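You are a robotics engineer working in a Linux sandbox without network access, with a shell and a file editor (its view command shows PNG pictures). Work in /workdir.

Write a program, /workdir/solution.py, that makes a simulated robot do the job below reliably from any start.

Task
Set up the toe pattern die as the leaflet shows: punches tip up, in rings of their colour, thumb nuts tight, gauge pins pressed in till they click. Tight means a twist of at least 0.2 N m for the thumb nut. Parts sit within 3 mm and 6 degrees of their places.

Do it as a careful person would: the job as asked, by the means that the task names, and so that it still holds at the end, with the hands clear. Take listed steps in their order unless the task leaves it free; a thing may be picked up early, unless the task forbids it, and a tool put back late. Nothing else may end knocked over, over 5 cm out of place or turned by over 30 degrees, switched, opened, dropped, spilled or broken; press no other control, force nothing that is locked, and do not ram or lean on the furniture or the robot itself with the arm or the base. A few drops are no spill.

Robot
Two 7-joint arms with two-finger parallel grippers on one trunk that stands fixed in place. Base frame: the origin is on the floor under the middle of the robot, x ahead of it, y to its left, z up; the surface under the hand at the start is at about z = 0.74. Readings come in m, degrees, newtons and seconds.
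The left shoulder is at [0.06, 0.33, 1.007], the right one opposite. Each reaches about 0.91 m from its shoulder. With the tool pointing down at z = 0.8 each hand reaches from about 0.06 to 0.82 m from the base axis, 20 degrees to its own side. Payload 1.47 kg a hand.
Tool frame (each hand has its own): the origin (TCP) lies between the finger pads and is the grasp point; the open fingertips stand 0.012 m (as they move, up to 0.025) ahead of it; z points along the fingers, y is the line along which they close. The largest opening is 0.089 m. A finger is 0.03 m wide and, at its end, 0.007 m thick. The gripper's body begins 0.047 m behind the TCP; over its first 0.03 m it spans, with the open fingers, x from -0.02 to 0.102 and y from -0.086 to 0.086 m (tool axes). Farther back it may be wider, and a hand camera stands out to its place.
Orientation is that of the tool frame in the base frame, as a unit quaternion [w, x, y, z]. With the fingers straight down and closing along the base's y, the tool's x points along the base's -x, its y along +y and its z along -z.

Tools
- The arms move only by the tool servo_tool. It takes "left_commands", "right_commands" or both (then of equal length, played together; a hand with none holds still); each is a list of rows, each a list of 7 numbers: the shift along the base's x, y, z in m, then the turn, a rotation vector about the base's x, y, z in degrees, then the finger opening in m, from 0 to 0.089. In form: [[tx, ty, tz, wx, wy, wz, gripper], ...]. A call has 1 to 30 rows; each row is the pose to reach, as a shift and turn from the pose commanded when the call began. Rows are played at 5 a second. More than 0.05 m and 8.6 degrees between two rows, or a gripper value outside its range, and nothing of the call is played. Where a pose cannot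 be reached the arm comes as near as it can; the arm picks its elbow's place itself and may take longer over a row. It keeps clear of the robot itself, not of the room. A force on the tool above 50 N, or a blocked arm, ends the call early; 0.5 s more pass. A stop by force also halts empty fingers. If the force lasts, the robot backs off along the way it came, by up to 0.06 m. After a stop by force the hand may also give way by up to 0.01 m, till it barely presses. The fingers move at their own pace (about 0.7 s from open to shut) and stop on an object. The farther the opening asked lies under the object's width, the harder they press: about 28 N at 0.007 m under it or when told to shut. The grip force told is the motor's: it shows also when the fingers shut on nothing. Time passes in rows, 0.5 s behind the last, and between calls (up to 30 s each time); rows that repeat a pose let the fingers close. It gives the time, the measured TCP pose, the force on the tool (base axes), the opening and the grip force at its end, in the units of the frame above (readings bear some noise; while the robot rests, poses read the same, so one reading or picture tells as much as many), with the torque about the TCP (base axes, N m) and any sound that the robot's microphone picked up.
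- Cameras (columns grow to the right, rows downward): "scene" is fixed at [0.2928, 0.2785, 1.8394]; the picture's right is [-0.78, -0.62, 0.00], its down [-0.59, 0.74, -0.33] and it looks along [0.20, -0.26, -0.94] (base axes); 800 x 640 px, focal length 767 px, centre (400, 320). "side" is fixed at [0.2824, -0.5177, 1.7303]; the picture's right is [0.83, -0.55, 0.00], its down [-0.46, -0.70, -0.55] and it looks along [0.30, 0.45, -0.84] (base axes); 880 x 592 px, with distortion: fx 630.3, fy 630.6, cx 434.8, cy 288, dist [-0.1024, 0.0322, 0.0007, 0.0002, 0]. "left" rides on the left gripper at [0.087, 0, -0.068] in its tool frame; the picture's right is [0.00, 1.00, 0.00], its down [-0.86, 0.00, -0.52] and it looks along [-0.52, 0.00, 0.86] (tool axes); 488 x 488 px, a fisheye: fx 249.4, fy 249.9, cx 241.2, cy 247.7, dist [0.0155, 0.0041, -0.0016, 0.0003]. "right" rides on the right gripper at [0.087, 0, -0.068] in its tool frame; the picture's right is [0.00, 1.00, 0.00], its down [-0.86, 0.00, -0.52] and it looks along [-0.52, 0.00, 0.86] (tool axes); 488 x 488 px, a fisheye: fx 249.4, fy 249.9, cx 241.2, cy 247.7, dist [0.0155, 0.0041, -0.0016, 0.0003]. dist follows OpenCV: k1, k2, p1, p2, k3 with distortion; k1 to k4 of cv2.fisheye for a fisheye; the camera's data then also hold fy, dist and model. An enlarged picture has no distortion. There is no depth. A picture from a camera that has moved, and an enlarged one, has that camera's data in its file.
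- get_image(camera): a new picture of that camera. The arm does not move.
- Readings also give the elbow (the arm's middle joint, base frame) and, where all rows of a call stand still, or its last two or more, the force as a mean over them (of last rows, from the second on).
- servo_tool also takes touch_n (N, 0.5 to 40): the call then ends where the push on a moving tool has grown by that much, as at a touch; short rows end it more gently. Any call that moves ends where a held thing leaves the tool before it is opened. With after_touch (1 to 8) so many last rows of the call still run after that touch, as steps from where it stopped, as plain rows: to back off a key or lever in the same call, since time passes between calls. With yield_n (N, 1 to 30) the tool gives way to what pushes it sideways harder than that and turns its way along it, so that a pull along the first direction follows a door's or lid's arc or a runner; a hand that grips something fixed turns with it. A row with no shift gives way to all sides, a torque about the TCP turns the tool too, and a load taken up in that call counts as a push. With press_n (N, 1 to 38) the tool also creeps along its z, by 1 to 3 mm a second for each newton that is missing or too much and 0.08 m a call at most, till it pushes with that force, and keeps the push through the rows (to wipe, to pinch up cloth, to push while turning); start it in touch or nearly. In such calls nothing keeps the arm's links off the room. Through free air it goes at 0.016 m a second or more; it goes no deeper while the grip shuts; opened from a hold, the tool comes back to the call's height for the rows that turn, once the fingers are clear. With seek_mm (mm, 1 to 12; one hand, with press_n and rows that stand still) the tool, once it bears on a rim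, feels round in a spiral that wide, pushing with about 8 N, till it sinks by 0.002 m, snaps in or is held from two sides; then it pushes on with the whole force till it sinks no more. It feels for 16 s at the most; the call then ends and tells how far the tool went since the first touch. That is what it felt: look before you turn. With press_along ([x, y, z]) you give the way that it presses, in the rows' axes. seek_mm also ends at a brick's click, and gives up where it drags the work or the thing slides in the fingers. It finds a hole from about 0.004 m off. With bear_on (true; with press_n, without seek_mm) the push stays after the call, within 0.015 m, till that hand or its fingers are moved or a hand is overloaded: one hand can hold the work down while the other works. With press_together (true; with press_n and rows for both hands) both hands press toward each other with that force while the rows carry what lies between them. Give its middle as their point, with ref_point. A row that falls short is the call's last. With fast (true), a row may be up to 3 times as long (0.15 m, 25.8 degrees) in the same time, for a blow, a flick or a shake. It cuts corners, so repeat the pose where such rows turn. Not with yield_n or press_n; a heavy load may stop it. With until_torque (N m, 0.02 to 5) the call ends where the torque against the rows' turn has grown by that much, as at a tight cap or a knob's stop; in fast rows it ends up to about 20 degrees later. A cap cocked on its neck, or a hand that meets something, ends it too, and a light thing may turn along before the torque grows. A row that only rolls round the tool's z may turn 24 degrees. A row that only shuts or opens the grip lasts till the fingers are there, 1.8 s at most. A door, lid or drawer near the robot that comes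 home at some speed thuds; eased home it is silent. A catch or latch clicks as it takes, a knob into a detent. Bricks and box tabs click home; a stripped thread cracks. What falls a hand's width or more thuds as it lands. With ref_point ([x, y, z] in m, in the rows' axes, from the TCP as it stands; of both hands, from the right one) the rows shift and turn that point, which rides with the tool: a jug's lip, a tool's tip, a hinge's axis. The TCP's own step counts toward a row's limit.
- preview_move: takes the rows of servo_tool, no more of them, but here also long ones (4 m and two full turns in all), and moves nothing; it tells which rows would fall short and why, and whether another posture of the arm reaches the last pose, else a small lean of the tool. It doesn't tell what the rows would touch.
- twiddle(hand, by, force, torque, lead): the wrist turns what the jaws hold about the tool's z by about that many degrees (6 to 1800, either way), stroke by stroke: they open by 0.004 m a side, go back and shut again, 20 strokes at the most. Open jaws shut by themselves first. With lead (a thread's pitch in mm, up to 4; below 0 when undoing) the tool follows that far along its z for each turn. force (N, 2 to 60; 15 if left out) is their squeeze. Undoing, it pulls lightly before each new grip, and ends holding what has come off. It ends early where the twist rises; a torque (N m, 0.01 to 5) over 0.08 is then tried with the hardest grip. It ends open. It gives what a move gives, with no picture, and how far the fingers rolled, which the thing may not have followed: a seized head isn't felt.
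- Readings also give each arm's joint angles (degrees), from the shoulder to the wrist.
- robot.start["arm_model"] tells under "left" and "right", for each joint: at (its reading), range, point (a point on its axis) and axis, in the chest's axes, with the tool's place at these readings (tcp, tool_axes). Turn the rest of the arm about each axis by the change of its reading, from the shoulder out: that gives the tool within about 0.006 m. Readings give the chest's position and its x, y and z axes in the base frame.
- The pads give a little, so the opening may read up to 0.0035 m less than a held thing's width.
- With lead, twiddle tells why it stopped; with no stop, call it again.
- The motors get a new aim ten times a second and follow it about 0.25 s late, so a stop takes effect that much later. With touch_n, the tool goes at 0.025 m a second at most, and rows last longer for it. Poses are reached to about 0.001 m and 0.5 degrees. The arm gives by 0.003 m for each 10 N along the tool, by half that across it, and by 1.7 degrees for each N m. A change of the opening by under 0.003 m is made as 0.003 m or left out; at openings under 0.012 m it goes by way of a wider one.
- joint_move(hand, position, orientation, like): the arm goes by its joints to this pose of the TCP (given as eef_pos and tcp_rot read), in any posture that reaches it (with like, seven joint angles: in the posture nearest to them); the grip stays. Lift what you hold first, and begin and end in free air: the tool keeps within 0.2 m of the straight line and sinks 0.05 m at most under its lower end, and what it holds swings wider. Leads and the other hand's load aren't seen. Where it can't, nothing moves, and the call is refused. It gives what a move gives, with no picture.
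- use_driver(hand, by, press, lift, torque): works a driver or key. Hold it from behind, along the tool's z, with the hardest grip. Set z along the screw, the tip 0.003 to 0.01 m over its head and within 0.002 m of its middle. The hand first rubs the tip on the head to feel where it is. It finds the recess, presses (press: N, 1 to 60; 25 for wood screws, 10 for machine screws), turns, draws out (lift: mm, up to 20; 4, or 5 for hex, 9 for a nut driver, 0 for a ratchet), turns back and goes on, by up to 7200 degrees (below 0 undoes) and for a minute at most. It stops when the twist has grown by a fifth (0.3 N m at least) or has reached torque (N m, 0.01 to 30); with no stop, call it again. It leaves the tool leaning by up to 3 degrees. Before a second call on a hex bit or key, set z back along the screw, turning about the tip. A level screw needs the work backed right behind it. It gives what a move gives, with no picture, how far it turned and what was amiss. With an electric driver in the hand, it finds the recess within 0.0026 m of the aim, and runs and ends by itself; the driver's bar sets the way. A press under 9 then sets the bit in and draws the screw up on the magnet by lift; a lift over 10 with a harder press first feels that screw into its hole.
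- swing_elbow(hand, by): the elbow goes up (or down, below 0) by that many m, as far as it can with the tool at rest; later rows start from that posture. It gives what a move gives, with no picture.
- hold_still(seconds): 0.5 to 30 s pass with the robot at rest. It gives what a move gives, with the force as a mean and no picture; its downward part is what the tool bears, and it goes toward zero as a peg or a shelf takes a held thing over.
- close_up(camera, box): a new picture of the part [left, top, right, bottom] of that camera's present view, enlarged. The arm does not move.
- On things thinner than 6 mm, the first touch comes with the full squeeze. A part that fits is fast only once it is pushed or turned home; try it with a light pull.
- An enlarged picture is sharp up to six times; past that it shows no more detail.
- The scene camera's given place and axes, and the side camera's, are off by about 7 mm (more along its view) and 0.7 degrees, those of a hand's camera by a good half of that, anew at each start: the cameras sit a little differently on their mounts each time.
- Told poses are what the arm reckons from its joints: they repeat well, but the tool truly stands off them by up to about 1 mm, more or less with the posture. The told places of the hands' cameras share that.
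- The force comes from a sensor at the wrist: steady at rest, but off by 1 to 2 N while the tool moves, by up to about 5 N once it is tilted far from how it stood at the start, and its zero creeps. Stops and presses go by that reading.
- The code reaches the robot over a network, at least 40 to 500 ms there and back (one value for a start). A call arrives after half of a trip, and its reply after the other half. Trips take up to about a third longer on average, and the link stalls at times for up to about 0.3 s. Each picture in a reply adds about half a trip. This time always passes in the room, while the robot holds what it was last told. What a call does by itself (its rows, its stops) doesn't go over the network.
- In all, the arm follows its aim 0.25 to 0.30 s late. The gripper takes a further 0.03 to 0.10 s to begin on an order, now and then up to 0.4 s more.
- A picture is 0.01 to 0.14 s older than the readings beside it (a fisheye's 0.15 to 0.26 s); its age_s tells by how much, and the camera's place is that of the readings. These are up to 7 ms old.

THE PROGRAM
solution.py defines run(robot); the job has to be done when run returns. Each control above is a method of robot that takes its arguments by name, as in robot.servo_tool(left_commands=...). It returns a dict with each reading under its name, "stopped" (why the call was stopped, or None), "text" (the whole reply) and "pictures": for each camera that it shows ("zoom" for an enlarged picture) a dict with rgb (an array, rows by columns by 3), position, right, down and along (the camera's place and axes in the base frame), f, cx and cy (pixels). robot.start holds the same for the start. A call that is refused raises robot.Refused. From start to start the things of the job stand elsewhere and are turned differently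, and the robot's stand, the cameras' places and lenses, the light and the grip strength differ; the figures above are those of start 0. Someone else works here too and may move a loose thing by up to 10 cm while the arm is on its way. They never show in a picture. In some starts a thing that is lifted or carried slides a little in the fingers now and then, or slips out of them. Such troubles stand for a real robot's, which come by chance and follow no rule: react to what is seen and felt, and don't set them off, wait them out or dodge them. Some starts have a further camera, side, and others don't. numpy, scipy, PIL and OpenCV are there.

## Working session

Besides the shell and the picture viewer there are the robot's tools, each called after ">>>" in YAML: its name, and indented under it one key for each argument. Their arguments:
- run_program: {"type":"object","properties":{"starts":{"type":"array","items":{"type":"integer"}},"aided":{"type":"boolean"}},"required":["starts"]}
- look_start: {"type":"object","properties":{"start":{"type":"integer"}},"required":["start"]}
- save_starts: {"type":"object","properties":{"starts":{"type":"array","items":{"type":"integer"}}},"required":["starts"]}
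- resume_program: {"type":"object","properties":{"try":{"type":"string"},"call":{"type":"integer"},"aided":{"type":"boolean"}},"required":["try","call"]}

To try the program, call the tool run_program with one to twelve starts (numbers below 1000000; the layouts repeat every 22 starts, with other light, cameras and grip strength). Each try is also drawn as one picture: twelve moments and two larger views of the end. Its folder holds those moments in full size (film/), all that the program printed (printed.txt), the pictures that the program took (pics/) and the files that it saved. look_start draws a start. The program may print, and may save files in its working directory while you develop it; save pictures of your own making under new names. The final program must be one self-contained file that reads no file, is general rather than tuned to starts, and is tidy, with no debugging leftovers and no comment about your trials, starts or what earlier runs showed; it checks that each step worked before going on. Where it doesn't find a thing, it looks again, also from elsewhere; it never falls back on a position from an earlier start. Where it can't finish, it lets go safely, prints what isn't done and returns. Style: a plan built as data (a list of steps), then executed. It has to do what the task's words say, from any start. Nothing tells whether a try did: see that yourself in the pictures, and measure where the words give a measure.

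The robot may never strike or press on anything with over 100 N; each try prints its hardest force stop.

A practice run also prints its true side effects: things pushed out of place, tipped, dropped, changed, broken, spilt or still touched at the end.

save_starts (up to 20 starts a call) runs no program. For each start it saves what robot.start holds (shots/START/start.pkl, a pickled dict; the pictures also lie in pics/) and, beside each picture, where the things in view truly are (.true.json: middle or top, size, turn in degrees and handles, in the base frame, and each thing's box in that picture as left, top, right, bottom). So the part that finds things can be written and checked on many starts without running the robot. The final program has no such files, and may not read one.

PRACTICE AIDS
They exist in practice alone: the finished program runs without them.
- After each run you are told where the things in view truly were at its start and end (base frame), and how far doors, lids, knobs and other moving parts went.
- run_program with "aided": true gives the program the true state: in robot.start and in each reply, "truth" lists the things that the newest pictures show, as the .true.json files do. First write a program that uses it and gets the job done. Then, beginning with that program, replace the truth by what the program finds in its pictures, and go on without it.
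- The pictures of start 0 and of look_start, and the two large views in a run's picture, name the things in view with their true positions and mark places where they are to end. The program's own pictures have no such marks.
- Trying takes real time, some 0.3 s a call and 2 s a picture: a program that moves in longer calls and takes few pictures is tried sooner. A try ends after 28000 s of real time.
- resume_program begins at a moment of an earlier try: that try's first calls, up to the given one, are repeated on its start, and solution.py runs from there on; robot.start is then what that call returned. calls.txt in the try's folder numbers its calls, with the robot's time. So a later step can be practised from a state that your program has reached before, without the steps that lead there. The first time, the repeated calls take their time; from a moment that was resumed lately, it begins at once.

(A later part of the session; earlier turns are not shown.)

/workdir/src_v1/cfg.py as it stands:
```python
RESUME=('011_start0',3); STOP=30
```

```bash
cd /workdir && cat src/p3_arm.py src/p4_bench.py
```

```text
# ---------------------------------------------------------------- the arms

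class Setback(Exception):
    """Something went wrong that a new attempt may mend."""


class Linkage:
    """An arm's joints, to foresee where its elbow goes: the arm follows a path with the least joint motion."""

    def __init__(self, start, side):
        model = start["arm_model"][side]
        self.chest = rigid(np.transpose(start["chest axes"]), 1000 * np.array(start["chest position"]))
        self.points, self.rest = 1000 * np.array(model["point"]), np.array(model["at"])
        self.axes = np.array(model["axis"]) / np.linalg.norm(model["axis"], axis=1, keepdims=True)
        self.tool = rigid(np.transpose(model["tool_axes"]), 1000 * np.array(model["tcp"]))

    def place(self, joints):
        """The joints' points and axes, and the tool's pose."""
        link, points, axes = self.chest, [], []
        for point, axis, angle in zip(self.points, self.axes, joints - self.rest):
            points.append(apply(link, point))
            axes.append(link[:3, :3] @ axis)
            link = link @ at(*point) @ motion(np.r_[0, 0, 0, axis * angle]) @ at(*-point)
        return np.array(points), np.array(axes), link @ self.tool

    def follow(self, joints, goal, swing=0.0):
        """The joints with the tool brought to a nearby goal, and the elbow swung round by about swing."""
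        for turn in (swing, 0):
            points, axes, tool = self.place(joints)
            slopes = np.hstack([np.cross(axes, tool[:3, 3] - points) / 300, axes]).T
            error = np.r_[(goal[:3, 3] - tool[:3, 3]) / 300, cv2.Rodrigues(goal[:3, :3] @ tool[:3, :3].T)[0].ravel()]
            step = slopes.T @ np.linalg.solve(slopes @ slopes.T + 1e-4 * np.eye(6), error)
            free = np.linalg.svd(slopes)[2][-1]
            joints = joints + np.degrees(step) + turn * np.sign(np.linalg.det([*slopes, free])) * free
        return joints

    def swings(self, joints, pose):
        """Ways to other postures that hold the tool at the pose, each as a list of postures a short swing apart."""
        for swing in (-12, 12):
            way = [joints]
            for _ in range(7):
                way.append(self.follow(self.follow(way[-1], pose, swing), pose, swing))
                if (abs(way[-1]) > 170).any():
                    break
                yield way[1:]

    def excess(self, joints, poses, wall):
        """How far, on the way through the poses, the elbow's housing passes the wall or a joint its easy range."""
        worst = -np.inf
        for pose in poses:
            joints = self.follow(joints, pose)
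            points, axes, _ = self.place(joints)
            worst = max(worst, points[3, 1] + 65 * abs(axes[3, 1]) + 62 - wall, *(abs(joints[[0, 2]]) - 80) / 2)
        return worst


class Arm:
    """One arm with its gripper and camera. Its aim is the commanded (x, y, z, heading, lean, roll)."""

    def __init__(self, robot, side):
        self.robot, self.side = robot, side
        self.outward = 1 if side == "left" else -1
        self.shoulder = np.array([60, 330 * self.outward, 1007])
        self.linkage = Linkage(robot.start, side)
        self.heard = ""
        self.read(robot.start)
        self.take_aim()
        self.opening = self.gap
        self.lens = robot.start["pictures"][side]
        self.mount = inverse(self.pose) @ View(self.lens).told
        self.correction = np.eye(4)
        self.load, self.hold = None, None

    def read(self, reply):
        w, x, y, z = reply[self.side + "_tcp_rot"]
        self.pose = rigid(Rotation.from_quat([x, y, z, w]).as_matrix(), 1000 * np.array(reply[self.side + "_eef_pos"]))
        self.gap = 1000 * reply[self.side + "_finger_gap"]
        self.joints = np.array(reply[self.side + "_joint angles"])
        self.force = np.array(reply[self.side + "_wrist_force"])
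        self.stopped = reply.get("stopped") or ""
        self.heard += str(reply.get("heard") or "")

    # ---- where it can go

    @property
    def aimed(self):
        return tool_pose(self.aim[:3], *self.aim[3:])

    def take_aim(self):
        """Takes the measured pose for the commanded one, till readings at rest in free air tell better."""
        self.aim = self.coordinates(self.pose, self.bearing(self.pose) + self.outward * self.joints[6])
        self.readings = 0

    def bearing(self, pose):
        return np.degrees(np.arctan2(pose[..., 1, 3] - self.shoulder[1], pose[..., 0, 3] - self.shoulder[0]))

    def coordinates(self, tool, near=None):
        """A tool pose as an aim, with the heading wound so that the wrist stays within its range."""
        near = self.bearing(tool) if near is None else near
        heading, lean, roll = attitude_of(tool)
        return np.r_[tool[:3, 3], near + wrapped(heading - near), lean, roll]

    def winding(self, tool):
        return abs(wrapped(yaw_of(tool) - self.bearing(tool)))

    def spare_reach(self, tool, lift=0.0):
        axis = tool[..., :3, 2]
        wrist = tool[..., :3, 3] + (0, 0, lift) - 246.8 * axis - self.shoulder
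        along = (wrist * axis).sum(-1)
        return 641 - np.hypot(along, np.linalg.norm(np.cross(wrist, axis), axis=-1) - 76)

    def drawn_in(self, tool):
        """The tool pose, brought toward the shoulder till it is well within reach."""
        inward = np.r_[self.shoulder[:2] - tool[:2, 3], 0]
        for share in np.arange(0, 0.5, 0.004):
            if self.spare_reach(shifted(tool, share * inward)) > 2:
                break
        return shifted(tool, share * inward)

    def course(self, poses, stride):
        """Aims at most stride apart that lead from the present aim through the poses."""
        aims = [self.aim]
        for pose in poses:
            goal = self.coordinates(pose)
            change = goal - aims[-1]
            count = max(np.linalg.norm(change[:3]) / stride, abs(change[3:]).sum() / 8, 1)
            aims += list(np.linspace(aims[-1], goal, int(np.ceil(count)) + 1)[1:])
        return aims[1:]

    # ---- moving

    def play(self, aims, **options):
        """Runs through the aims in one call. Tells whether it got there; only what options ask for may stop it."""
        start, back = self.aim, self.aimed[:3, :3].T
        rows = [[*(aim[:3] - start[:3]) / 1000,
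                 *Rotation.from_matrix(tool_pose(aim[:3], *aim[3:])[:3, :3] @ back).as_rotvec(degrees=True),
                 min(self.opening, 89) / 1000] for aim in aims]
        self.read(self.robot.servo_tool(**{self.side + "_commands": np.array(rows).tolist()}, **options))
        self.aim, way = aims[-1], aims[-1] - start
        touched = "touch_n" in options and "as was asked" in self.stopped
        if touched:
            self.aim = start + way * ((self.pose[:3, 3] - start[:3]) @ way[:3]) / (way[:3] @ way[:3] + 1e-9)
        elif self.stopped or "press_n" in options:
            self.take_aim()
        if self.load and self.gap < self.load.shape.width - 5:
            kind, self.load = self.load.kind, None
            raise Setback(f"the {kind} slipped out of the fingers")
        if self.stopped and not touched and "press_n" not in options:
            raise Setback(f"the {self.side} arm was stopped: {self.stopped}")
        return not touched

    def move(self, *poses, opening=None, stride=40, rest=2):
        """Goes through the poses in free air."""
        self.opening = self.opening if opening is None else opening
        aims = self.course(poses, stride)
        aims += aims[-1:] * rest
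        while aims:
            count = 30 if np.ptp([aim[3] for aim in [self.aim] + aims[:30]]) < 140 else 20
            self.play(aims[:count])
            aims = aims[count:]
        if rest:
            error = self.coordinates(self.pose, self.aim[3]) - self.aim
            if self.readings and np.linalg.norm(error[:3]) > 6:
                self.take_aim()
                raise Setback(f"the {self.side} arm fell short of its aim")
            self.readings += 1
            self.aim = self.aim + error / min(self.readings, 6)

    def feel(self, pose, force, stride=2.5):
        """Goes straight to the pose, or till it touches with that force. Tells whether it got there."""
        aims = self.course([pose], max(stride, np.linalg.norm(pose[:3, 3] - self.aim[:3]) / 28))
        return self.play(aims + aims[-1:], touch_n=force)

    def push(self, point, goal, force):
        """Pushes a point (in the tool's frame) down to the goal, with that force at most. Tells whether it clicked.

        The arm yields sideways under load, so each step steers back.
        """
        self.heard, unloaded = "", self.force[2]
        for _ in range(45):
            x, y, z = goal - apply(self.pose, point)
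            if self.heard or z > 0 or self.force[2] - unloaded > force:
                break
            self.play([self.aim + (x, y, -2, 0, 0, 0)] * 2)
        clicked = "snap" in self.heard or "click" in self.heard
        self.move(self.pose, rest=0)
        return clicked

    def grip(self, opening):
        self.opening = opening
        self.play([self.aim] * 3)

    def seek(self):
        """Feels round for the hole, pushing lightly down."""
        self.play([self.aim] * 10, press_n=8, press_along=[0, 0, -1], seek_mm=3)

    def screw(self, degrees, torque):
        """Turns a nut by strokes. Tells whether the twist rose to the torque."""
        self.read(self.robot.twiddle(hand=self.side, by=degrees, torque=torque, lead=np.copysign(PITCH, degrees).item()))
        self.take_aim()
        self.opening = self.gap
        return "rose to the torque" in self.stopped

    def mind_posture(self, poses, wall):
        """Swings the elbow first where the way through the poses would wind the arm up or take it to the wall."""
        course, here = [tool_pose(aim[:3], *aim[3:]) for aim in self.course(poses, 40)], self.aimed
        excess = self.linkage.excess(self.joints, course, wall)
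        if excess < 0:
            return
        rated = [(self.linkage.excess(way[-1], course, wall) + len(way), way) for way in self.linkage.swings(self.joints, here)]
        x, y, z, w = Rotation.from_matrix(here[:3, :3]).as_quat().tolist()
        for joints in min([(excess - 3, [])] + rated, key=lambda pair: pair[0])[1]:
            self.read(self.robot.joint_move(hand=self.side, position=(here[:3, 3] / 1000).tolist(),
                                            orientation=[w, x, y, z], like=joints.tolist()))

    # ---- looking

    def screens(self):
        return [(self.pose, low - 0.5, high + 0.5) for low, high in hand_boxes(self.gap)[:-3]]

    def look(self):
        """A whole picture from the hand's camera."""
        return View(self.robot.get_image(camera=self.side)["pictures"][self.side], self.correction, self.screens())

    def zoom(self, shape, pose, margin):
        """An enlarged picture of where a shape at that pose would show."""
        corners = apply(pose, box_points(shape.low - margin, shape.high + margin, 40))
        whole = View(self.lens)
        pixels = whole.pixels(apply(inverse(self.pose @ self.mount @ self.correction), corners))
        low, high = np.clip(pixels.min(0), 30, whole.size - 70), np.clip(pixels.max(0), 70, whole.size - 30)
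        grow = np.maximum(40 - (high - low), 0) / 2
        reply = self.robot.close_up(camera=self.side, box=[int(v) for v in (*(low - grow), *(high + grow))])
        return View(reply["pictures"]["zoom"], self.correction, self.screens())

# ---------------------------------------------------------------- what is on the bench

class Thing:
    """A thing on the bench. Doubt is how far its pose may be off; step is the one for which it was set in place."""

    def __init__(self, kind, pose, doubt=0.0):
        self.kind, self.pose, self.doubt = kind, pose, doubt
        self.step, self.clicked = None, False

    @property
    def shape(self):
        return SHAPES[self.kind]


@lru_cache(maxsize=None)
def hand_points(gap):
    """Points on the gripper, and the berth that each is given."""
    points = np.vstack([box_points(low, high, 3 if high[2] > -5 else 12) for low, high in hand_boxes(gap)])
    return points, 6 * ramp(-points[:, 2], 0, 50)


def levelled(pose, z):
    return at(*pose[:2, 3], z, yaw_of(pose))


class Bench:
    """The things as they were last seen, and the looks that find them. The bench's bounds count from the die."""

    LEFT_WALL, RIGHT_END, BACK_WALL = 595, -600, 355

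    def __init__(self):
        self.things, self.holes = [], set()

    def all(self, *kinds):
        return [thing for thing in self.things if thing.kind in kinds]

    def one(self, kind):
        return next(iter(self.all(kind)), None)

    def loose(self, *kinds):
        return [thing for thing in self.all(*kinds) if not thing.step]

    def lacks(self, *kinds):
        return any(len(self.all(kind)) < max(1, sum(step.kind == kind for step in PLAN)) for kind in kinds)

    def forget(self, things):
        self.things = [thing for thing in self.things if thing not in things]

    def middle(self):
        """The die's place (x, y); till it is found, the rightmost place that it may have."""
        return self.one("die").pose[:2, 3] if self.one("die") else np.array([640, -120])

    def lies_on(self, thing, kind):
        under = self.one(kind)
        return bool(under) and (abs(apply(inverse(under.pose), thing.pose[:3, 3])[:2]) < under.shape.high[:2]).all()

    # ---- room

    def room(self, points, berth, skip):
        """The least room round the points, as far as it is under 40."""
        least = 40.0
        for thing in self.things:
            near = points[:, 2] < thing.pose[2, 3] + np.linalg.norm(thing.shape.high * abs(thing.pose[2, :3]), 1) + least
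            if thing not in skip and near.any():
                local = apply(inverse(thing.pose), points[near])
                close = box_distance(local, thing.shape.low, thing.shape.high) - berth[near] < least + thing.doubt
                if close.any():
                    least = min(least, (thing.shape.distance(local[close]) - berth[near][close]).min() - thing.doubt)
        return least

    def clearance(self, tool, gap, skip=()):
        """The least room round the gripper."""
        points, berth = hand_points(round(gap))
        points = apply(tool, points)
        walls = self.middle() + (self.BACK_WALL, self.LEFT_WALL) - points[:, :2].max(0)
        return min(*walls, (points[:, 2] - TABLE - berth).min(), self.room(points, berth, skip))

    # ---- looking

    def screened(self, view, thing):
        """The view, told of the other things that may hide this one."""
        others = [(other.pose, other.shape.low, other.shape.high) for other in self.things
                  if other is not thing and other.kind not in ("leaflet", "lug")]
        return View(view.picture, inverse(view.told) @ view.pose, view.screens + others)

    def close_view(self, arm, thing, margin):
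        return self.screened(arm.zoom(thing.shape, thing.pose, margin), thing)

    def measure(self, arm, thing, doubts, *searches):
        return fit(self.close_view(arm, thing, 6 + max(searches[0][:3])), thing.shape, thing.pose, doubts, *searches)

    def free_cells(self, *kinds):
        """The cells of the top view that lie on the bench, in front of the leaflet and off things of these kinds."""
        x, y = np.moveaxis(BENCH - self.middle(), -1, 0)
        free = (y < self.LEFT_WALL) & (y > self.RIGHT_END) & (x < self.BACK_WALL)
        for thing in self.all("leaflet", *kinds):
            local = apply(inverse(thing.pose), np.dstack([BENCH, np.full(x.shape, TABLE)]))[..., :2]
            free &= ~((local > thing.shape.low[:2]) & (local < thing.shape.high[:2])).all(-1)
        return free

    def find_slab(self, kind, hue, heights, views, allowed):
        """Adds the likeliest slab of that kind and hue, lying at one of the heights."""
        shape, fits = SHAPES[kind], []
        for z in heights:
            for guess in TopView(views, z + shape.height).slabs(shape, hue, z, allowed):
                found = fit(nearest_view(views, guess), shape, guess, (10, 10, 1, 0.3, 0.3, 5), (10, 10, 0, 0, 0, 5))
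                fits.append((found.support, levelled(found.pose, z)))
        support, pose = max(fits, key=lambda pair: pair[0], default=(0, None))
        if support > 0.35:
            self.things.append(Thing(kind, pose, 2))

    def find_leaflet(self, views):
        fits = [fit(view, SHAPES["leaflet"], self.one("die").pose @ at(145), (30, 30, 1, 0.5, 1, 6),
                    (55, 70, 0, 0, 0, 12)) for view in views]
        best = max(fits, key=lambda found: found.support * found.shown)
        if best.support > 0.5:
            self.forget(self.all("leaflet"))
            self.things.append(Thing("leaflet", levelled(best.pose, TABLE), 6))

    def find_plates(self, views):
        for kind, hue in PLATES.items():
            if not self.one(kind):
                self.find_slab(kind, hue, (TABLE + 20, TABLE), views, self.free_cells("die", "block"))
        if self.one("backing plate") and not self.one("rack"):
            rack = levelled(self.one("backing plate").pose, TABLE)
            self.things += [Thing("rack", rack), Thing("rail", rack @ at(0, 67)), Thing("rail", rack @ at(0, -67))]

    def find_rings(self, arms, views):
        """Finds the springs and nuts from where the hands are."""
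        allowed, spots = self.free_cells("block", "punch holder", *LYING_LOOSE), []
        for view in views:
            spots += [spot for spot in TopView([view], TABLE + 12).spots("yellow", allowed)
                      if all(np.linalg.norm(spot - other) > 15 for other in spots)]
        for spot in spots:
            guess = at(*spot, TABLE)
            arm = arms[views.index(nearest_view(views, guess))]
            view = self.screened(arm.zoom(SHAPES["thumb nut"], guess, 14), None)
            fits = {kind: fit(view, SHAPES[kind], guess, (10, 10, 0.5, 0.3, 0.3, 0), (14, 14, 0, 0, 0, 0))
                    for kind in LYING_LOOSE}
            kind = max(fits, key=lambda kind: fits[kind].support)
            if fits[kind].support > 0.5 and all(apart(other.pose, fits[kind].pose) > 15
                                                for other in self.all(*LYING_LOOSE)):
                self.things.append(Thing(kind, levelled(fits[kind].pose, TABLE), 1.5))

    def follow_block(self, arm):
        """Measures the block anew and moves what stands in it along. Gives the picture."""
        block = self.one("block")
        view = arm.zoom(Slab(120, 200, 65), block.pose, 8)
        found = fit(view, block.shape, block.pose, (5, 5, 0.5, 0.2, 0.2, 3), (8, 8, 0, 0, 0, 3))
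        if found.support < 0.5:
            raise Setback("the block is not where it was")
        change = levelled(found.pose, TABLE) @ inverse(block.pose)
        for thing in [thing for thing in self.things if self.lies_on(thing, "block")]:
            thing.pose, thing.doubt = change @ thing.pose, 0.5
        return view

    def stock_block(self, arm):
        """Tells what stands in each hole of the block, from where the hand is."""
        view, block = self.follow_block(arm), self.one("block")
        wood = np.median(view.colours(apply(block.pose, [(x + 12, y + 14, 18) for x, y in SLOTS])), axis=0)
        screened = self.screened(view, None)
        for x, y in SLOTS:
            foot = block.pose @ at(x, y, SLOT_FLOOR)
            head, body = (np.median(view.colours(apply(foot, line((0, 0, low), (0, 0, high), 9)[0])), axis=0) / wood
                          for low, high in ((48, 58), (22, 32)))
            if head[1] > 1.8 * head[0]:
                kind = "gauge pin"
            elif body.max() < 0.3:
                kind = "medium punch"
            elif body[2] < 0.45 * body[0]:
                kind = "large punch"
            else:
                kind = "small punch"
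            if fit(screened, SHAPES[kind], foot, (1, 1, 0.3, 1, 1, 0), (1.5, 1.5, 0, 0, 0, 0)).support > 0.4:
                self.things.append(Thing(kind, foot, 0.5))


def nearest_view(views, pose):
    return min(views, key=lambda view: apart(view.pose, pose) - 300 * view.sees(pose[None, :3, 3])[0])
```

```bash
cd /workdir && cat src/p5_planner.py src/p6_job.py src/p7_main.py
```

```text
# ---------------------------------------------------------------- choosing how to hold and set a part

# A goal is a place for a part: its resting poses there, all as good as each other; how high over them the part may
# be let go and where it starts to go in; the thing that the place is measured from; how far the tool may lean.
Goal = namedtuple("Goal", "poses drop mouth guide most_lean push", defaults=[0])
Grip = namedtuple("Grip", "style cost gap tool")
Grasp = namedtuple("Grasp", "cost arm thing grip")
Setting = namedtuple("Setting", "cost pose drop")
LOOK_HEIGHT, HOVER = 45, 25
LEANS = (0, 2, 4, *range(7, 56, 4), -2, -4, *range(-7, -36, -4))


def open_gap(width):
    return width + (16 if width > 10 else 12)


def release_gap(width):
    return width + (8 if width > 10 else 5)


def headings(kind):
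    return (-90, 90) if kind in PLATES else range(0, 360, 15)


def turned_round(kind, pose):
    """The poses in which a part looks as it does in this one."""
    return np.array([pose @ at(yaw=heading - headings(kind)[0]) for heading in headings(kind)])


@lru_cache(maxsize=None)
def grips(kind):
    """The ways to hold a part, as tool poses in its own frame. Those of one style differ only in heading."""
    shape, bite = SHAPES[kind], HANDLING[kind].bite
    styles = []
    offsets = (0,) if kind in PLATES else (0, -5, 5)
    for lean, depth, offset in product(LEANS, {bite, min(bite, shape.height - 1.2)}, offsets):
        tips = tool_pose((0, 0, shape.height - depth), 0, lean)
        styles.append((abs(offset) / 5 + bite - depth, shape.width,
                       tips @ at(np.clip(lean / 4, -11, 11) + offset, 0, -finger_length(shape.width))))
    if kind == "punch holder":
        # Held across two opposite edges, it stays level in a hand that reaches farther by leaning sideways.
        across, roll = np.hypot(shape.width, shape.height), np.degrees(np.arctan2(shape.height, shape.width))
        styles += [(10, across, tool_pose((0, 0, shape.height / 2), 0, 0, side * roll) @ at(z=6 - finger_length(across)))
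                   for side in (-1, 1)]
    return [Grip(style, cost, gap, at(yaw=heading) @ tool)
            for style, (cost, gap, tool) in enumerate(styles) for heading in headings(kind)]


def strain(bench, arm, tools, lift):
    """How awkward each tool pose is for the arm, there and lifted; infinite where it is out of the arm's range."""
    spare = np.minimum(arm.spare_reach(tools), arm.spare_reach(tools, lift))
    winding = arm.winding(tools)
    able = (spare > 0) & (winding < 160) & (arm.outward * (tools[..., 1, 3] - bench.middle()[1]) > -190)
    return np.where(able, (180 - tilt_of(tools)) / 4 + winding / 40 + np.maximum(12 - spare, 0) / 2, np.inf)


def best_setting(bench, arm, thing, hold, gap, goal, budget=np.inf):
    """The best way to set a part, held so, on the goal; None where the hand has no room or reach."""
    tools = goal.poses @ inverse(hold)
    costs = np.where(180 - tilt_of(tools) <= goal.most_lean, strain(bench, arm, tools, goal.mouth + HOVER), np.inf)
    best = None
    for k in np.argsort(costs):
        for drop in np.linspace(0, goal.drop, 1 + int(np.ceil(goal.drop / 3))):
            if costs[k] + drop / 2 >= budget:
                break
            room = bench.clearance(raised(tools[k], drop), release_gap(gap), [thing])
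            if room > 0.8:
                room = min(room, bench.clearance(raised(tools[k], drop), gap, [thing]))
            cost = costs[k] + drop / 2 + 3 * max(0, 2.5 - room)
            if room > 0.8 and cost < budget:
                best, budget = Setting(cost, goal.poses[k], drop), cost
    return best


def best_grasp(bench, arms, things, goal, final):
    """The best grasp on one of the things that also lets it be set on the goal; None where there is none."""
    ways = []
    for thing, arm in product(things, arms):
        costs = strain(bench, arm, thing.pose @ np.array([grip.tool for grip in grips(thing.kind)]), LOOK_HEIGHT)
        costs += apart(thing.pose, at(*arm.shoulder)) / 200
        ways += [Grasp(cost + grip.cost, arm, thing, grip) for cost, grip in zip(costs, grips(thing.kind))
                 if cost < np.inf and not (final and grip.gap > thing.shape.width)]
    best, budget, settings = None, np.inf, {}
    for cost, arm, thing, grip in sorted(ways, key=lambda way: way.cost):
        if cost >= budget:
            break
        if (arm, grip.style) not in settings:
            settings[arm, grip.style] = best_setting(bench, arm, thing, inverse(grip.tool), grip.gap, goal, budget - cost)
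        setting, room = settings[arm, grip.style], np.inf
        if not setting or cost + setting.cost >= budget:
            continue
        for height, gap in ((0, open_gap(grip.gap)), (0, grip.gap), (25, open_gap(grip.gap))):
            if room > 0.5:
                room = min(room, bench.clearance(raised(thing.pose @ grip.tool, height), gap, [thing]))
        cost += setting.cost + 3 * max(0, 2.5 - room)
        if room > 0.5 and cost < budget:
            best, budget = Grasp(cost, arm, thing, grip), cost
    return best


def stopovers(bench, thing):
    """Free places within easy reach on which to put the thing down, the roomiest first."""
    block, rack, y = bench.one("block"), bench.one("rack"), bench.middle()[1]
    if thing.kind in STANDING_IN_BLOCK:
        places = [block.pose @ at(*slot, SLOT_FLOOR) for slot in bench.holes] if block else []
        drop, mouth, guide = 6, 13, block
    else:
        places = [at(x, y + offset, TABLE) for x in range(440, 640, 30) for offset in range(-150, 151, 30)]
        places += [rack.pose @ at(0, 0, 20)] if rack and thing.kind in PLATES else []
        drop, mouth, guide = 3, 0, None
    points, rated = box_points(thing.shape.low, thing.shape.high, 10), []
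    for place in places:
        under = [thing, guide] + (bench.all("rack", "rail") if place[2, 3] > TABLE else [])
        room = bench.room(apply(place, points), np.zeros(len(points)), under)
        if room > 12:
            rated.append((apart(place, at(500, y)) / 20 - room - 2 * (place[2, 3] - TABLE), place))
    return [Goal(turned_round(thing.kind, place), drop, mouth, guide, 70)
            for _, place in sorted(rated, key=lambda pair: pair[0])[:4]]


def choose_move(bench, arms, things, goal):
    """A grasp and where it takes the part: to the goal, or else to a stopover from which it can get there."""
    grasp = best_grasp(bench, arms, things, goal, True)
    if grasp:
        return grasp, goal
    for thing in things:
        for stopover in stopovers(bench, thing):
            grasp = best_grasp(bench, arms, [thing], stopover, False)
            if grasp and best_grasp(bench, arms, [Thing(thing.kind, stopover.poses[0])], goal, True):
                return grasp, stopover
    raise Setback(f"the hands cannot get at the {things[0].kind}")


def best_stance(bench, arms, thing, depth, gap):
    """An arm and the most upright tool pose that brings the fingertips to that depth under the middle of a part's top."""
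    point = thing.pose[:3, 3] + (0, 0, thing.shape.height - depth)
    for lean in range(45):
        # Fingers that push while they lean do it with their lowest edge.
        tips = at(0 if gap else min(3 * lean, 10), 0, -finger_length(gap))
        tools = {arm: tool_pose(point, arm.bearing(thing.pose), lean) @ tips for arm in arms}
        arm = max(arms, key=lambda arm: arm.spare_reach(tools[arm]))
        if arm.spare_reach(tools[arm], 8) > (4 if gap else 10):
            return arm, tools[arm]
    raise Setback(f"the {thing.kind} is out of reach")


# ---------------------------------------------------------------- the job

class Job:
    CRUISE = TABLE + 108
    VIEWPOINTS = [(0, 0, 0), (100, -90, -30), (-40, -130, 20), (110, 50, -20)]
    ATTEMPTS = 6

    def __init__(self, robot):
        self.robot = robot
        self.arms = [Arm(robot, "left"), Arm(robot, "right")]
        self.bench = Bench()

    # ---- getting about

    def lifted(self, arm, tool):
        """The tool pose, raised till the hand and its load pass over everything on the bench."""
        points = hand_points(round(arm.gap))[0]
        if arm.load:
            points = np.vstack([points, apply(arm.hold, box_points(arm.load.shape.low, arm.load.shape.high, 100))])
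        return arm.drawn_in(raised(tool, max(0, self.CRUISE - apply(tool, points)[:, 2].min())))

    def cross(self, arm, goal, opening=None):
        """Up, across and down to the goal, drawing back on the way where the leaflet is too near."""
        gap = arm.gap if opening is None else opening
        start, end = self.lifted(arm, arm.aimed), self.lifted(arm, goal)
        skip = [thing for thing in self.bench.things if thing.kind != "leaflet"]
        for back in (0, 50, 100, 150):
            middle = [shifted(start, (-back, 0, 0)), shifted(end, (-back, 0, 0))] if back else []
            path = [start, *middle, end, goal]
            if min(self.bench.clearance(tool_pose(aim[:3], *aim[3:]), gap, skip) for aim in arm.course(path, 30)) > 0:
                break
        stride = 30 if arm.load else 45
        if not np.allclose(start, arm.aimed, atol=1):
            arm.move(start, stride=stride, rest=0)
        arm.mind_posture(path, self.bench.middle()[1] + Bench.LEFT_WALL - 30)
        arm.move(*path, opening=opening, stride=stride)

    def park(self, arm, viewpoint=(0, 0, 0)):
        """Takes the hand out of the other's way, to where its camera overlooks the bench."""
        middle = self.bench.middle()[1] if self.bench.one("die") else -10
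        place = np.array((490, middle + 270, 1040) if arm.side == "left" else (460, middle - 320, 1040))
        tool = tool_pose(place + np.multiply(viewpoint, (1, arm.outward, 1)), 0, 30)
        if not np.allclose(tool, arm.aimed, atol=5):
            self.cross(arm, tool, None if arm.load else 89)

    def travel(self, arm, goal, opening=None):
        for other in self.arms:
            if other is not arm:
                self.park(other)
        self.cross(arm, goal, opening)

    def back_off(self, arm):
        """Loosens empty fingers and draws the hand straight up."""
        if not arm.load:
            arm.grip(min(arm.gap + 5, 89))
        if arm.pose[2, 3] < self.CRUISE + 25:
            arm.move(arm.drawn_in(raised(arm.aimed, LOOK_HEIGHT)), stride=10)

    # ---- looking

    def overlook(self, attempt):
        """Whole pictures of the bench from both hands; each attempt looks from elsewhere."""
        for arm in self.arms:
            self.park(arm, self.VIEWPOINTS[attempt % len(self.VIEWPOINTS)])
        return [arm.look() for arm in self.arms]

    def calibrate(self, arm):
        """Finds how the hand's camera truly sits, from views of the die with the wrist turned."""
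        die = self.bench.one("die")
        bearing = arm.bearing(die.pose)
        above = arm.drawn_in(tool_pose(die.pose[:3, 3] + (-20, 0, 185), 0))[:3, 3]
        poses = [tool_pose(above, bearing + turn) for turn in (-100, 0, 100)]
        views = []
        for tool in poses + [tool_pose(above + (-60, 0, 10), bearing, 20)]:
            self.travel(arm, tool, 89)
            views.append(arm.zoom(die.shape, die.pose, 22))
        correction, pose, good = calibration(views, die.shape, die.pose)
        if good < 3:
            raise Setback(f"the {arm.side} camera did not see the die well")
        arm.correction, die.pose, die.doubt = correction, levelled(pose, TABLE), 0.0

    def find_die(self, attempt):
        bench = self.bench
        bench.things = []
        bench.find_slab("die", "blue", [TABLE], self.overlook(attempt), True)
        if not bench.one("die"):
            raise Setback("the die is not in sight")
        for arm in self.arms:
            self.calibrate(arm)
        die = bench.one("die").pose
        bench.things += [Thing("stud", die @ STUD_LINE @ at(*place)) for place in STUDS]
        bench.things += [Thing("lug", die @ at(-7.5, y), 1) for y in (-138, 138)]

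    def survey(self, attempt):
        """Finds anew all that is not yet on the die, and looks from elsewhere while something is missing."""
        bench = self.bench
        bench.forget([thing for thing in bench.loose("block", *HANDLING) if not bench.lies_on(thing, "die")])
        for viewpoint in range(attempt, attempt + 3):
            views = self.overlook(viewpoint)
            bench.find_leaflet(views)
            if not bench.one("block"):
                bench.find_slab("block", "wood", [TABLE], views, bench.free_cells("die", "rack"))
            bench.find_plates(views)
            bench.find_rings(self.arms, views)
            if not bench.lacks("leaflet", "block", *PLATES, *LYING_LOOSE):
                break
        block, arm = bench.one("block"), self.arms[1]
        if block:
            self.travel(arm, arm.drawn_in(block.pose @ tool_pose((5, 0, 150), 0)), 89)
            bench.stock_block(arm)

    def examine(self, arm, thing, kinds, doubts, *searches):
        """Measures a part as the best fitting of the kinds, from other sides too where need be. Tells whether it is there."""
        here, centre = arm.aimed, at(*thing.pose[:3, 3])
        for turn in (0, 40, -40):
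            if turn:
                self.travel(arm, arm.drawn_in(raised(centre @ at(yaw=turn) @ inverse(centre) @ here, 25)))
            view = self.bench.close_view(arm, thing, 6 + max(searches[0][:3]))
            fits = {kind: fit(view, SHAPES[kind], thing.pose, doubts, *searches) for kind in kinds}
            kind = max(fits, key=lambda kind: fits[kind].support)
            if fits[kind].support > 0.55:
                thing.kind, thing.pose, thing.doubt = kind, fits[kind].pose, 0.3
                return True
        self.bench.forget([thing])
        return False

    # ---- taking a part

    def take(self, grasp):
        """Looks closely at the part and grips it. Tells whether it did; it doesn't where the look calls for a new choice."""
        bench, (_, arm, thing, grip) = self.bench, grasp
        kind, expected = thing.kind, thing.pose
        self.travel(arm, raised(expected @ grip.tool, LOOK_HEIGHT), open_gap(grip.gap))
        if bench.lies_on(thing, "block"):
            bench.follow_block(arm)
            if not self.examine(arm, thing, RINGS if kind in RINGS else [kind], (1, 1, 0.3, 0.5, 0.5, 0), (3.5, 3.5, 0, 0, 0, 0)):
                return False
            bench.holes.add(min(SLOTS, key=lambda slot: apart(bench.one("block").pose @ at(*slot), thing.pose)))
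        elif not self.examine(arm, thing, [kind], (5, 5, 0.3, 0.2, 0.2, 3 * (kind in PLATES)),
                              (11, 11, 0, 0, 0, 4 * (kind in PLATES))):
            raise Setback(f"the {kind} is not where it was")
        if thing.kind != kind or apart(thing.pose, expected) > 5:
            return False
        tool = thing.pose @ grip.tool
        arm.move(*([] if apart(arm.aimed, tool) < 8 else [raised(tool, LOOK_HEIGHT)]), raised(tool, 22), rest=0)
        if not arm.feel(tool, 5, stride=5):
            raise Setback(f"the fingers met something beside the {kind}")
        arm.grip(0)
        if abs(arm.gap + 1 - grip.gap) > 3:
            raise Setback(f"the fingers missed the {kind}")
        arm.load, arm.hold = thing, inverse(arm.pose) @ thing.pose
        arm.hold[1, 3] -= apply(arm.hold, (0, 0, thing.shape.height / 2))[1]
        bench.forget([thing])
        arm.move(raised(arm.aimed, 22), stride=8, rest=0)
        return True

    # ---- putting it down

    def measure_load(self, arm):
        """Finds how the part lies in the fingers."""
        thing = arm.load
        if thing.kind in PLATES:
            turn, thing.pose = np.eye(4), arm.pose @ arm.hold
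            found = self.bench.measure(arm, thing, (1, 3, 2, 3, 0.7, 0.7), (0, 6, 6, 6, 0, 0), (2, 0, 0, 0, 0, 1))
        else:
            turn = at(yaw=np.degrees(np.arctan2(arm.hold[1, 0], -arm.hold[1, 1])))
            thing.pose = arm.pose @ arm.hold @ turn
            found = self.bench.measure(arm, thing, (0.7, 1, 2.5, 1, 4, 0), (0, 2.5, 12, 0, 0, 0), (0, 0, 0, 2, 14, 0))
        if found.support > 0.55:
            arm.hold = inverse(arm.pose) @ found.pose @ inverse(turn)

    def sight(self, arm, goal, pose):
        """Where a pose that belongs to the goal lies, going by a look at the goal's guide from the hand."""
        if not goal.guide:
            return pose
        self.bench.things.append(arm.load)
        found = self.bench.measure(arm, goal.guide, (2, 2, 0.5, 0.2, 0.2, 1), (2.5, 2.5, 0, 0, 0, 0))
        self.bench.forget([arm.load])
        return found.pose @ inverse(goal.guide.pose) @ pose if found.support > 0.5 else pose

    def let_down(self, arm, goal, target, drop):
        """Lowers the part to drop over the target, feeling for the way in. Tells whether it got deep enough."""
        def height():
            return (arm.pose @ arm.hold)[2, 3] - target[2, 3]

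        arm.move(raised(target, goal.mouth + 4) @ inverse(arm.hold), stride=10)
        tool = raised(target, drop) @ inverse(arm.hold)
        for _ in range(3):
            arm.feel(tool, 6)
            if height() < goal.drop + 1.5 or not goal.guide:
                return True
            arm.seek()
            if height() < goal.drop + 1.5:
                return True
            tool = raised(arm.aimed, drop - height())
        return False

    def put(self, arm, goal):
        """Sets the held part on the goal, lets go and sees that it rests there."""
        thing = arm.load
        for _ in range(3):
            setting = best_setting(self.bench, arm, thing, arm.hold, arm.gap, goal)
            if not setting:
                raise Setback(f"the hand has no room to set the {thing.kind} down")
            self.travel(arm, raised(setting.pose, goal.mouth + HOVER) @ inverse(arm.hold))
            self.measure_load(arm)
            target = self.sight(arm, goal, setting.pose)
            if self.let_down(arm, goal, target, setting.drop):
                break
        else:
            raise Setback(f"the {thing.kind} does not go in")
        if goal.push:
            thing.clicked = arm.push(arm.hold[:3, 3], target[:3, 3] + (0, 0, setting.drop - 2), goal.push)
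        arm.load, thing.pose = None, setting.pose
        self.bench.things.append(thing)
        arm.grip(release_gap(arm.gap))
        self.confirm(arm, thing, setting.pose, goal.mouth, goal.mouth if goal.push else 2)

    def confirm(self, arm, thing, pose, leeway, slack=2):
        """Lifts the hand and sees that the part is at the pose. It is sought up to leeway higher, and passes up to slack."""
        arm.move(arm.drawn_in(raised(arm.aimed, LOOK_HEIGHT)))
        thing.pose, plate = pose, thing.kind in PLATES
        if not self.examine(arm, thing, [thing.kind], (0.7, 0.7, 4, 1, 1, 0.7 * plate), (2, 2, min(leeway, 14), 0, 0, 0)):
            raise Setback(f"the {thing.kind} is not where it was put")
        if leeway:
            if thing.pose[2, 3] - pose[2, 3] > slack:
                raise Setback(f"the {thing.kind} stands too high")
            thing.pose, thing.doubt = pose, 0.0

    # ---- the steps

    def seat(self, step, height):
        return self.bench.one("die").pose @ STUD_LINE @ at(*step.place, height)

    def bring(self, step):
        """Brings a part to rest at the step's place."""
        bench, handling = self.bench, HANDLING[step.kind]
        goal = Goal(turned_round(step.kind, self.seat(step, handling.rest)), handling.drop - handling.rest,
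                    handling.mouth - handling.rest, bench.one(handling.guide), 36, handling.push)
        for _ in range(10):
            things = bench.loose(step.kind)
            if not things:
                raise Setback(f"no {step.kind} is in sight")
            things = [thing for thing in things if bench.lies_on(thing, "die")] or things
            grasp, place = choose_move(bench, self.arms, things, goal)
            if self.take(grasp):
                self.put(grasp.arm, place)
                if place is goal:
                    grasp.thing.step = step
                    return
        raise Setback(f"the {step.kind} could not be brought to its place")

    def stand_over(self, thing, depth, gap):
        """Brings the best placed hand over a part on the die, and gives the arm and the tool's pose at the part."""
        arm, tool = best_stance(self.bench, self.arms, thing, depth, gap)
        self.travel(arm, arm.drawn_in(raised(tool, LOOK_HEIGHT)), open_gap(thing.shape.width))
        expected = thing.pose
        if not self.examine(arm, thing, [thing.kind], (0.7, 0.7, 4, 1, 1, 0), (2, 2, 11, 0, 0, 0)):
            raise Setback(f"the {thing.kind} is not where it was put")
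        top = (0, 0, thing.shape.height)
        return arm, shifted(tool, apply(thing.pose, top) - apply(expected, top))

    def screw_tight(self, nut, seat):
        arm, tool = self.stand_over(nut, 13, nut.shape.width)
        arm.move(raised(tool, 16))
        if not arm.feel(tool, 5):
            raise Setback("the fingers met something beside the thumb nut")
        if not any(arm.screw(1800, TIGHT) for _ in range(6)):
            raise Setback("the thumb nut does not come tight")
        self.confirm(arm, nut, seat, 9)

    def press_home(self, pin, seat):
        """Pushes on the head of a pin that has not yet clicked, with shut fingers."""
        if pin.clicked:
            return
        arm, tool = self.stand_over(pin, 0, 0)
        head, proud = apply(pin.pose, (0, 0, pin.shape.height)), pin.pose[2, 3] - seat[2, 3]
        arm.move(raised(tool, 10), opening=0, rest=4)
        pin.clicked = arm.push(apply(inverse(tool), head), head - (0, 0, proud + 5), 34)
        self.confirm(arm, pin, seat, 11)
        if not pin.clicked and proud > 1:
            raise Setback("the gauge pin did not click")

    def do(self, step):
        if not any(thing.step is step for thing in self.bench.things):
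            self.bring(step)
        if step.finish:
            thing = next(thing for thing in self.bench.things if thing.step is step)
            getattr(self, step.finish)(thing, self.seat(step, HANDLING[step.kind].seat))

    # ---- setbacks

    def free_hands(self):
        """Draws the hands back and puts down what they hold."""
        for arm in self.arms:
            self.back_off(arm)
            if arm.load:
                goals = [goal for goal in stopovers(self.bench, arm.load)
                         if best_setting(self.bench, arm, arm.load, arm.hold, arm.gap, goal)]
                if not goals:
                    raise Setback(f"there is no place to put the {arm.load.kind} down")
                self.put(arm, goals[0])

    def persist(self, action):
        """Runs action(attempt) till it meets no setback. Tells whether it got through."""
        for attempt in range(self.ATTEMPTS):
            try:
                if attempt:
                    self.free_hands()
                action(attempt)
                return True
            except (Setback, self.robot.Refused) as setback:
                print("Setback:", setback)
        return False

    def carry_out(self, step):
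        def action(attempt):
            if attempt:
                self.survey(attempt - 1)
            self.do(step)
        return self.persist(action)

    def withdraw(self, _):
        for arm in self.arms:
            self.park(arm)


def run(robot):
    job, steps = Job(robot), list(PLAN)
    if job.persist(job.find_die) and job.persist(job.survey):
        while steps and job.carry_out(steps[0]):
            steps.pop(0)
    if steps:
        job.persist(lambda _: job.free_hands())
    job.persist(job.withdraw)
    for step in steps:
        print(f"Not done: the {step.kind} at {step.place}")
    if not steps:
        print("The die is set up.")
```

```bash
cd /workdir && cat src/dev.py src/devrun.py src/cfg.py; cat mont.py; cat tmp/refit.py; cat tmp/world.py; cat lib_dev.py; ls; ls tmp | head -100
```

```text
# ================================================================ development harness
import pickle as _pickle, time as _time, os as _os, traceback as _tb

class _Proxy:
    def __init__(s, robot, n=0):
        s._r, s.n, s.start, s.Refused = robot, n, robot.start, robot.Refused
        s.t = robot.start.get('time', 0)
    def __getattr__(s, name):
        f = getattr(s._r, name)
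        def call(**kw):
            t = _time.time()
            r = f(**kw); s.n += 1; s.t = r.get('time', s.t)
            h = 'left' if ('left_commands' in kw or kw.get('hand') == 'left' or kw.get('camera') == 'left') else 'right'
            opts = {k: v for k, v in kw.items() if not k.endswith('_commands')}
            if name in ('close_up', 'get_image'):
                _log(f'  #{s.n} {name} {opts}')
            else:
                extra = [l for l in r['text'].split('\n') if l.strip() and not l.startswith(('left_', 'right_', 'chest', 'time', 'left joints', 'right joints'))]
                rows = kw.get(h + '_commands', [])
                _log(f"  #{s.n} t{s.t:.0f} {name[:5]} {h[0]} {len(rows)} {opts or ''} p{np.round(np.array(r[h+'_eef_pos'])*1e3,1).tolist()} g{r[h+'_finger_gap']*1e3:.1f} F{r[h+'_wrist_force']} j{[int(v) for v in r[h+'_joint angles']]} ey{r[h+'_elbow'][1]:.2f} {extra or ''}")
            return r
        return call

_LOG = open('log.txt', 'w')
def _log(*a):
    _LOG.write(' '.join(str(x) for x in a) + '\n'); _LOG.flush()
_print = print
def print(*a):
    _log('>>', *a)
    _print(f'#{_R.n}', *a)
_R = None
def _p6(M):
    return np.round(np.r_[M[:3, 3], Rotation.from_matrix(M[:3, :3]).as_rotvec(degrees=True)], 2).tolist()
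_fit, _nfit = fit, [0]
def fit(view, shape, guess, doubts, *searches):
    out = _fit(view, shape, guess, doubts, *searches)
    name = next((k for k, v in SHAPES.items() if v is shape), '?'); _nfit[0] += 1
    tag = f"f{_R.n:04d}_{_nfit[0]:03d}_{name.replace(' ', '_')}"
    _log(f'    {tag} sup {out.support:.2f}/{out.shown} at {np.round(out.pose[:3,3],2).tolist()} yaw {yaw_of(out.pose):.2f} d {_p6(inverse(guess) @ out.pose)}')
    im = np.ascontiguousarray(view.picture['rgb'][..., ::-1])
    for P, c in ((guess, (255, 128, 0)), (out.pose, (0, 0, 255))):
        pts, _ = shown_outline(view, shape, P)
        if len(pts):
            for u in view.project(apply(P, pts)):
                cv2.circle(im, (int(u[0] * 16), int(u[1] * 16)), 12, c, -1, cv2.LINE_AA, 4)
    cv2.imwrite(tag + '.jpg', im, [cv2.IMWRITE_JPEG_QUALITY, 85])
    pic = dict(view.picture); pic['rgb'] = cv2.imencode('.jpg', np.ascontiguousarray(pic['rgb']), [cv2.IMWRITE_JPEG_QUALITY, 97, cv2.IMWRITE_JPEG_SAMPLING_FACTOR, cv2.IMWRITE_JPEG_SAMPLING_FACTOR_444])[1]
    _pickle.dump(dict(pic=pic, corr=inverse(view.told) @ view.pose, screens=view.screens, kind=name, guess=guess, doubts=doubts, searches=searches, out=tuple(out)), open(tag + '.pkl', 'wb'))
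    return out
_move = Arm.move
def _move2(self, *a, **k):
    try:
        return _move(self, *a, **k)
    finally:
        _log('      aim err', np.round(self.coordinates(self.pose, self.aim[3]) - self.aim, 1).tolist())
Arm.move = _move2

_choose = choose_move
def choose_move(bench, arms, things, goal):
    t = _time.process_time()
    g, p = _choose(bench, arms, things, goal)
    _log(f'  -- choose {g.thing.kind} at {np.round(g.thing.pose[:3,3],1).tolist()} {g.arm.side} att {np.round(attitude_of(g.thing.pose @ g.grip.tool)).tolist()} cost {g.cost:.1f} {"" if p is goal else "STOPOVER " + str(np.round(p.poses[0][:3,3]).tolist())} cpu {_time.process_time()-t:.1f}')
    return g, p
_setting = Job.let_down
def _let_down(self, arm, goal, target, drop):
    _log(f'  -- let_down target {np.round(target[:3,3],2).tolist()} drop {drop:.1f} att {np.round(attitude_of(target @ inverse(arm.hold)),1).tolist()} hold {_p6(arm.hold)}')
    return _setting(self, arm, goal, target, drop)
Job.let_down = _let_down
_survey = Job.survey
def _survey2(self, attempt):
    try:
        return _survey(self, attempt)
    finally:
        for t in self.bench.things:
            _log(f'      {t.kind} {np.round(t.pose[:3,3],1).tolist()} yaw {yaw_of(t.pose):.1f} {"placed" if t.step else ""}')
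Job.survey = _survey2

def _plain(o, memo):
    if id(o) in memo: return ('@ref', id(o))
    if isinstance(o, (Job, Arm, Bench, Thing, Linkage)):
        memo[id(o)] = 1
        return ('@obj', id(o), type(o).__name__, {k: _plain(v, memo) for k, v in vars(o).items() if k != 'robot'})
    if isinstance(o, Step): return ('@step', PLAN.index(o))
    if isinstance(o, list): return [_plain(v, memo) for v in o]
    return o
def _build(o, memo, robot):
    if isinstance(o, tuple) and o and isinstance(o[0], str):
        if o[0] == '@ref': return memo[o[1]]
        if o[0] == '@step': return PLAN[o[1]]
        if o[0] == '@obj':
            x = memo[o[1]] = object.__new__(globals()[o[2]])
            for k, v in o[3].items(): setattr(x, k, _build(v, memo, robot))
            if o[2] in ('Arm', 'Job'): x.robot = robot
            return x
    if isinstance(o, list): return [_build(v, memo, robot) for v in o]
    return o
def _save(job, k):
    _pickle.dump((_R.n, _plain(job, {})), open(f'state{k:02d}.pkl', 'wb'))
    _log(f'==== state {k} at call {_R.n}, real {_time.time()-_T0:.0f} s, cpu {_time.process_time():.0f} s')
_T0 = _time.time()
class _Skip(Exception): pass
_play = Arm.play
def _play2(self, *a, **k):
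    try:
        return _play(self, *a, **k)
    except Setback as e:
        if SKIP and 'slipped' in str(e):
            print(e, np.round(self.pose[:3, 3]).tolist()); raise _Skip()
        raise
Arm.play = _play2
def run(robot):
    global _R
    _R = robot = _Proxy(robot)
    try:
        if RESUME:
            robot.n, st = _pickle.load(open(f'/workdir/runs/{RESUME[0]}/state{RESUME[1]:02d}.pkl', 'rb'))
            job, k = _build(st, {}, robot), RESUME[1]
        else:
            job, k = Job(robot), 0
            if not (job.persist(job.find_die) and job.persist(job.survey)):
                return
        while k < min(STOP, len(PLAN)):
            _save(job, k)
            try:
                if not job.carry_out(PLAN[k]):
                    job.persist(lambda _: job.free_hands())
                    break
            except _Skip:
                _save(job, 50 + k); job.free_hands(); job.overlook(0)
                print('skipped', k)
                if PLAN[k].kind in PLATES: break
            k += 1
        _save(job, k)
        if k >= len(PLAN) or k < STOP:
            job.persist(job.withdraw)
        print('DONE' if k == len(PLAN) else f'ENDED at step {k}', f't={robot.t:.0f}')
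    except Exception:
        print(_tb.format_exc()[-700:])
RESUME=('020_start43',2); STOP=8; SKIP=True
import sys,glob; from lib_dev import *
d=sys.argv[1]; fs=[]
for pat in sys.argv[4:]: fs+=sorted(glob.glob(f'runs/{d}*/{pat}*.jpg') if '/' not in d else glob.glob(f'{d}/{pat}*.jpg'))
montage(fs,'tmp/a.png',int(sys.argv[2]),float(sys.argv[3])); print(len(fs))
import sys,pickle,glob; sys.path.insert(0,'.')
from lib_dev import *
exec(open('src/p1_geometry.py').read()+open('src/p2_vision.py').read())
def loadfit(f):
    d=pickle.load(open(f,'rb')); p=dict(d['pic']); p['rgb']=cv2.imdecode(p['rgb'],1)
    d['view']=View(p,d['corr'],d['screens']); return d
def p6(M): return np.round(np.r_[M[:3, 3], Rotation.from_matrix(M[:3, :3]).as_rotvec(degrees=True)], 2)
def overlay(view,shape,poses,k=3,crop=True,gain=1.0):
    im=np.clip(cv2.resize(view.picture['rgb'][...,::-1],None,fx=k,fy=k,interpolation=cv2.INTER_CUBIC)*gain,0,255).astype(np.uint8)
    for P,c in zip(poses,((0,0,255),(255,128,0),(0,255,0))):
        pts,_=shown_outline(view,shape,P)
        for u in (view.project(apply(P,pts))+0.5)*k-0.5: cv2.circle(im,(int(u[0]*16),int(u[1]*16)),14,c,-1,cv2.LINE_AA,4)
    if crop:
        u=view.project(apply(poses[0],box_points(shape.low,shape.high,50)))*k
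        lo=np.maximum(u.min(0)-15,0).astype(int); hi=(u.max(0)+15).astype(int); im=im[lo[1]:hi[1],lo[0]:hi[0]].copy()
    return im
import sys,pickle,json,glob,time; sys.path.insert(0,'.')
exec(''.join(open(f).read() for f in sorted(glob.glob('src/p[1-9]*.py'))))
import time as _time, pickle as _pickle
_s=open('src/devrun.py').read(); exec(_s[:_s.index('def _save')])
EXTRA={5:[('punch holder',at(661,337,760,21)),('thumb nut',at(514.6,-281,740))],17:[('thumb nut',at(741,-496,740))]}
def world(run,k=0):
    n,st=pickle.load(open(glob.glob(f'runs/{run}/state{k:02d}.pkl')[0],'rb')); job=_build(st,{},None)
    if run.startswith('017'): job.bench.things+=[Thing(a,b,1.5) for a,b in EXTRA.get(int(run.split('start')[1]),[])]
    return job
def goal_of(job,step):
    h=HANDLING[step.kind]
    return Goal(turned_round(step.kind, job.seat(step, h.rest)), h.drop - h.rest, h.mouth - h.rest, job.bench.one(h.guide), 36)
def simulate(job,only=None,verbose=False):
    b=job.bench; out=[]
    for step in PLAN:
        goal=goal_of(job,step)
        for _ in range(3):
            if only and step.kind not in only: th=b.loose(step.kind)[0]; break
            try: g,pl=choose_move(b,job.arms,b.loose(step.kind),goal)
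            except Setback:
                out.append(step.kind[:2]+'--NONE'+str([x.pose[:2,3].round().tolist() for x in b.loose(step.kind)])); th=max(b.loose(step.kind),key=lambda x:x.pose[0,3]); break
            st=best_setting(b,g.arm,g.thing,inverse(g.grip.tool),g.grip.gap,pl); a=180-tilt_of(g.thing.pose@g.grip.tool); th=g.thing
            out.append(f"{step.kind[:2]}{g.arm.side[0].upper()}{a:.0f}/{st.drop:.0f}"+(f"({g.cost:.0f})" if g.cost>20 else '')+('' if pl is goal else '>>'))
            th.pose=st.pose
            if pl is goal: break
        th.pose,th.step,th.doubt=goal.poses[0],step,0
    return ' '.join(out)
if __name__=='__main__':
    for run in sys.argv[1:]:
        t=time.time(); print(run,simulate(world(run),(*PLATES,*LYING_LOOSE,'gauge pin')),f'{time.time()-t:.0f}s',flush=True)
import cv2, numpy as np, json
def load(path):
    p=json.load(open(path.replace('.png','.json')))
    p={k:(np.array(v) if isinstance(v,list) else v) for k,v in p.items()}
    p['rgb']=cv2.imread(path)[:,:,::-1].copy()
    return p
def montage(paths,out,cols=3,scale=1.0):
    ims=[cv2.imread(p) if isinstance(p,str) else p for p in paths]
    ims=[cv2.resize(i,None,fx=scale,fy=scale,interpolation=cv2.INTER_AREA if scale<1 else cv2.INTER_CUBIC) for i in ims]
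    h=max(i.shape[0] for i in ims); w=max(i.shape[1] for i in ims)
    rows=(len(ims)+cols-1)//cols
    M=np.zeros((rows*h,cols*w,3),np.uint8)
    for k,i in enumerate(ims):
        M[k//cols*h:k//cols*h+i.shape[0],k%cols*w:k%cols*w+i.shape[1]]=i
        lab=paths[k].split('/')[-1] if isinstance(paths[k],str) else str(k)
        cv2.putText(M,lab,(k%cols*w+4,k//cols*h+14),0,0.45,(0,255,255),1)
    cv2.imwrite(out,M)
build.sh
lib_dev.py
mont.py
pics
runs
shots
solution.py
src
src_v1
start0
tmp
a.png
b.png
c.png
c1.py
c2.py
cal0.npy
d1.py
e1.py
e2.py
exp.py
ins.py
ins2.py
insexp.py
insexp2.py
k1.py
k2.py
lay.py
layouts.pkl
m0.png
m1.png
m2.png
m3.png
o1.txt
o2.txt
pinexp.py
plan_all.py
r1.py
r2.py
r3.py
r4.py
r5.py
r6.py
r7.py
r8.py
refit.py
t1.py
t2.py
t3.py
t4.py
t5.py
t6.py
v1.py
v2.py
v3.py
v4.py
v5.py
world.py
```

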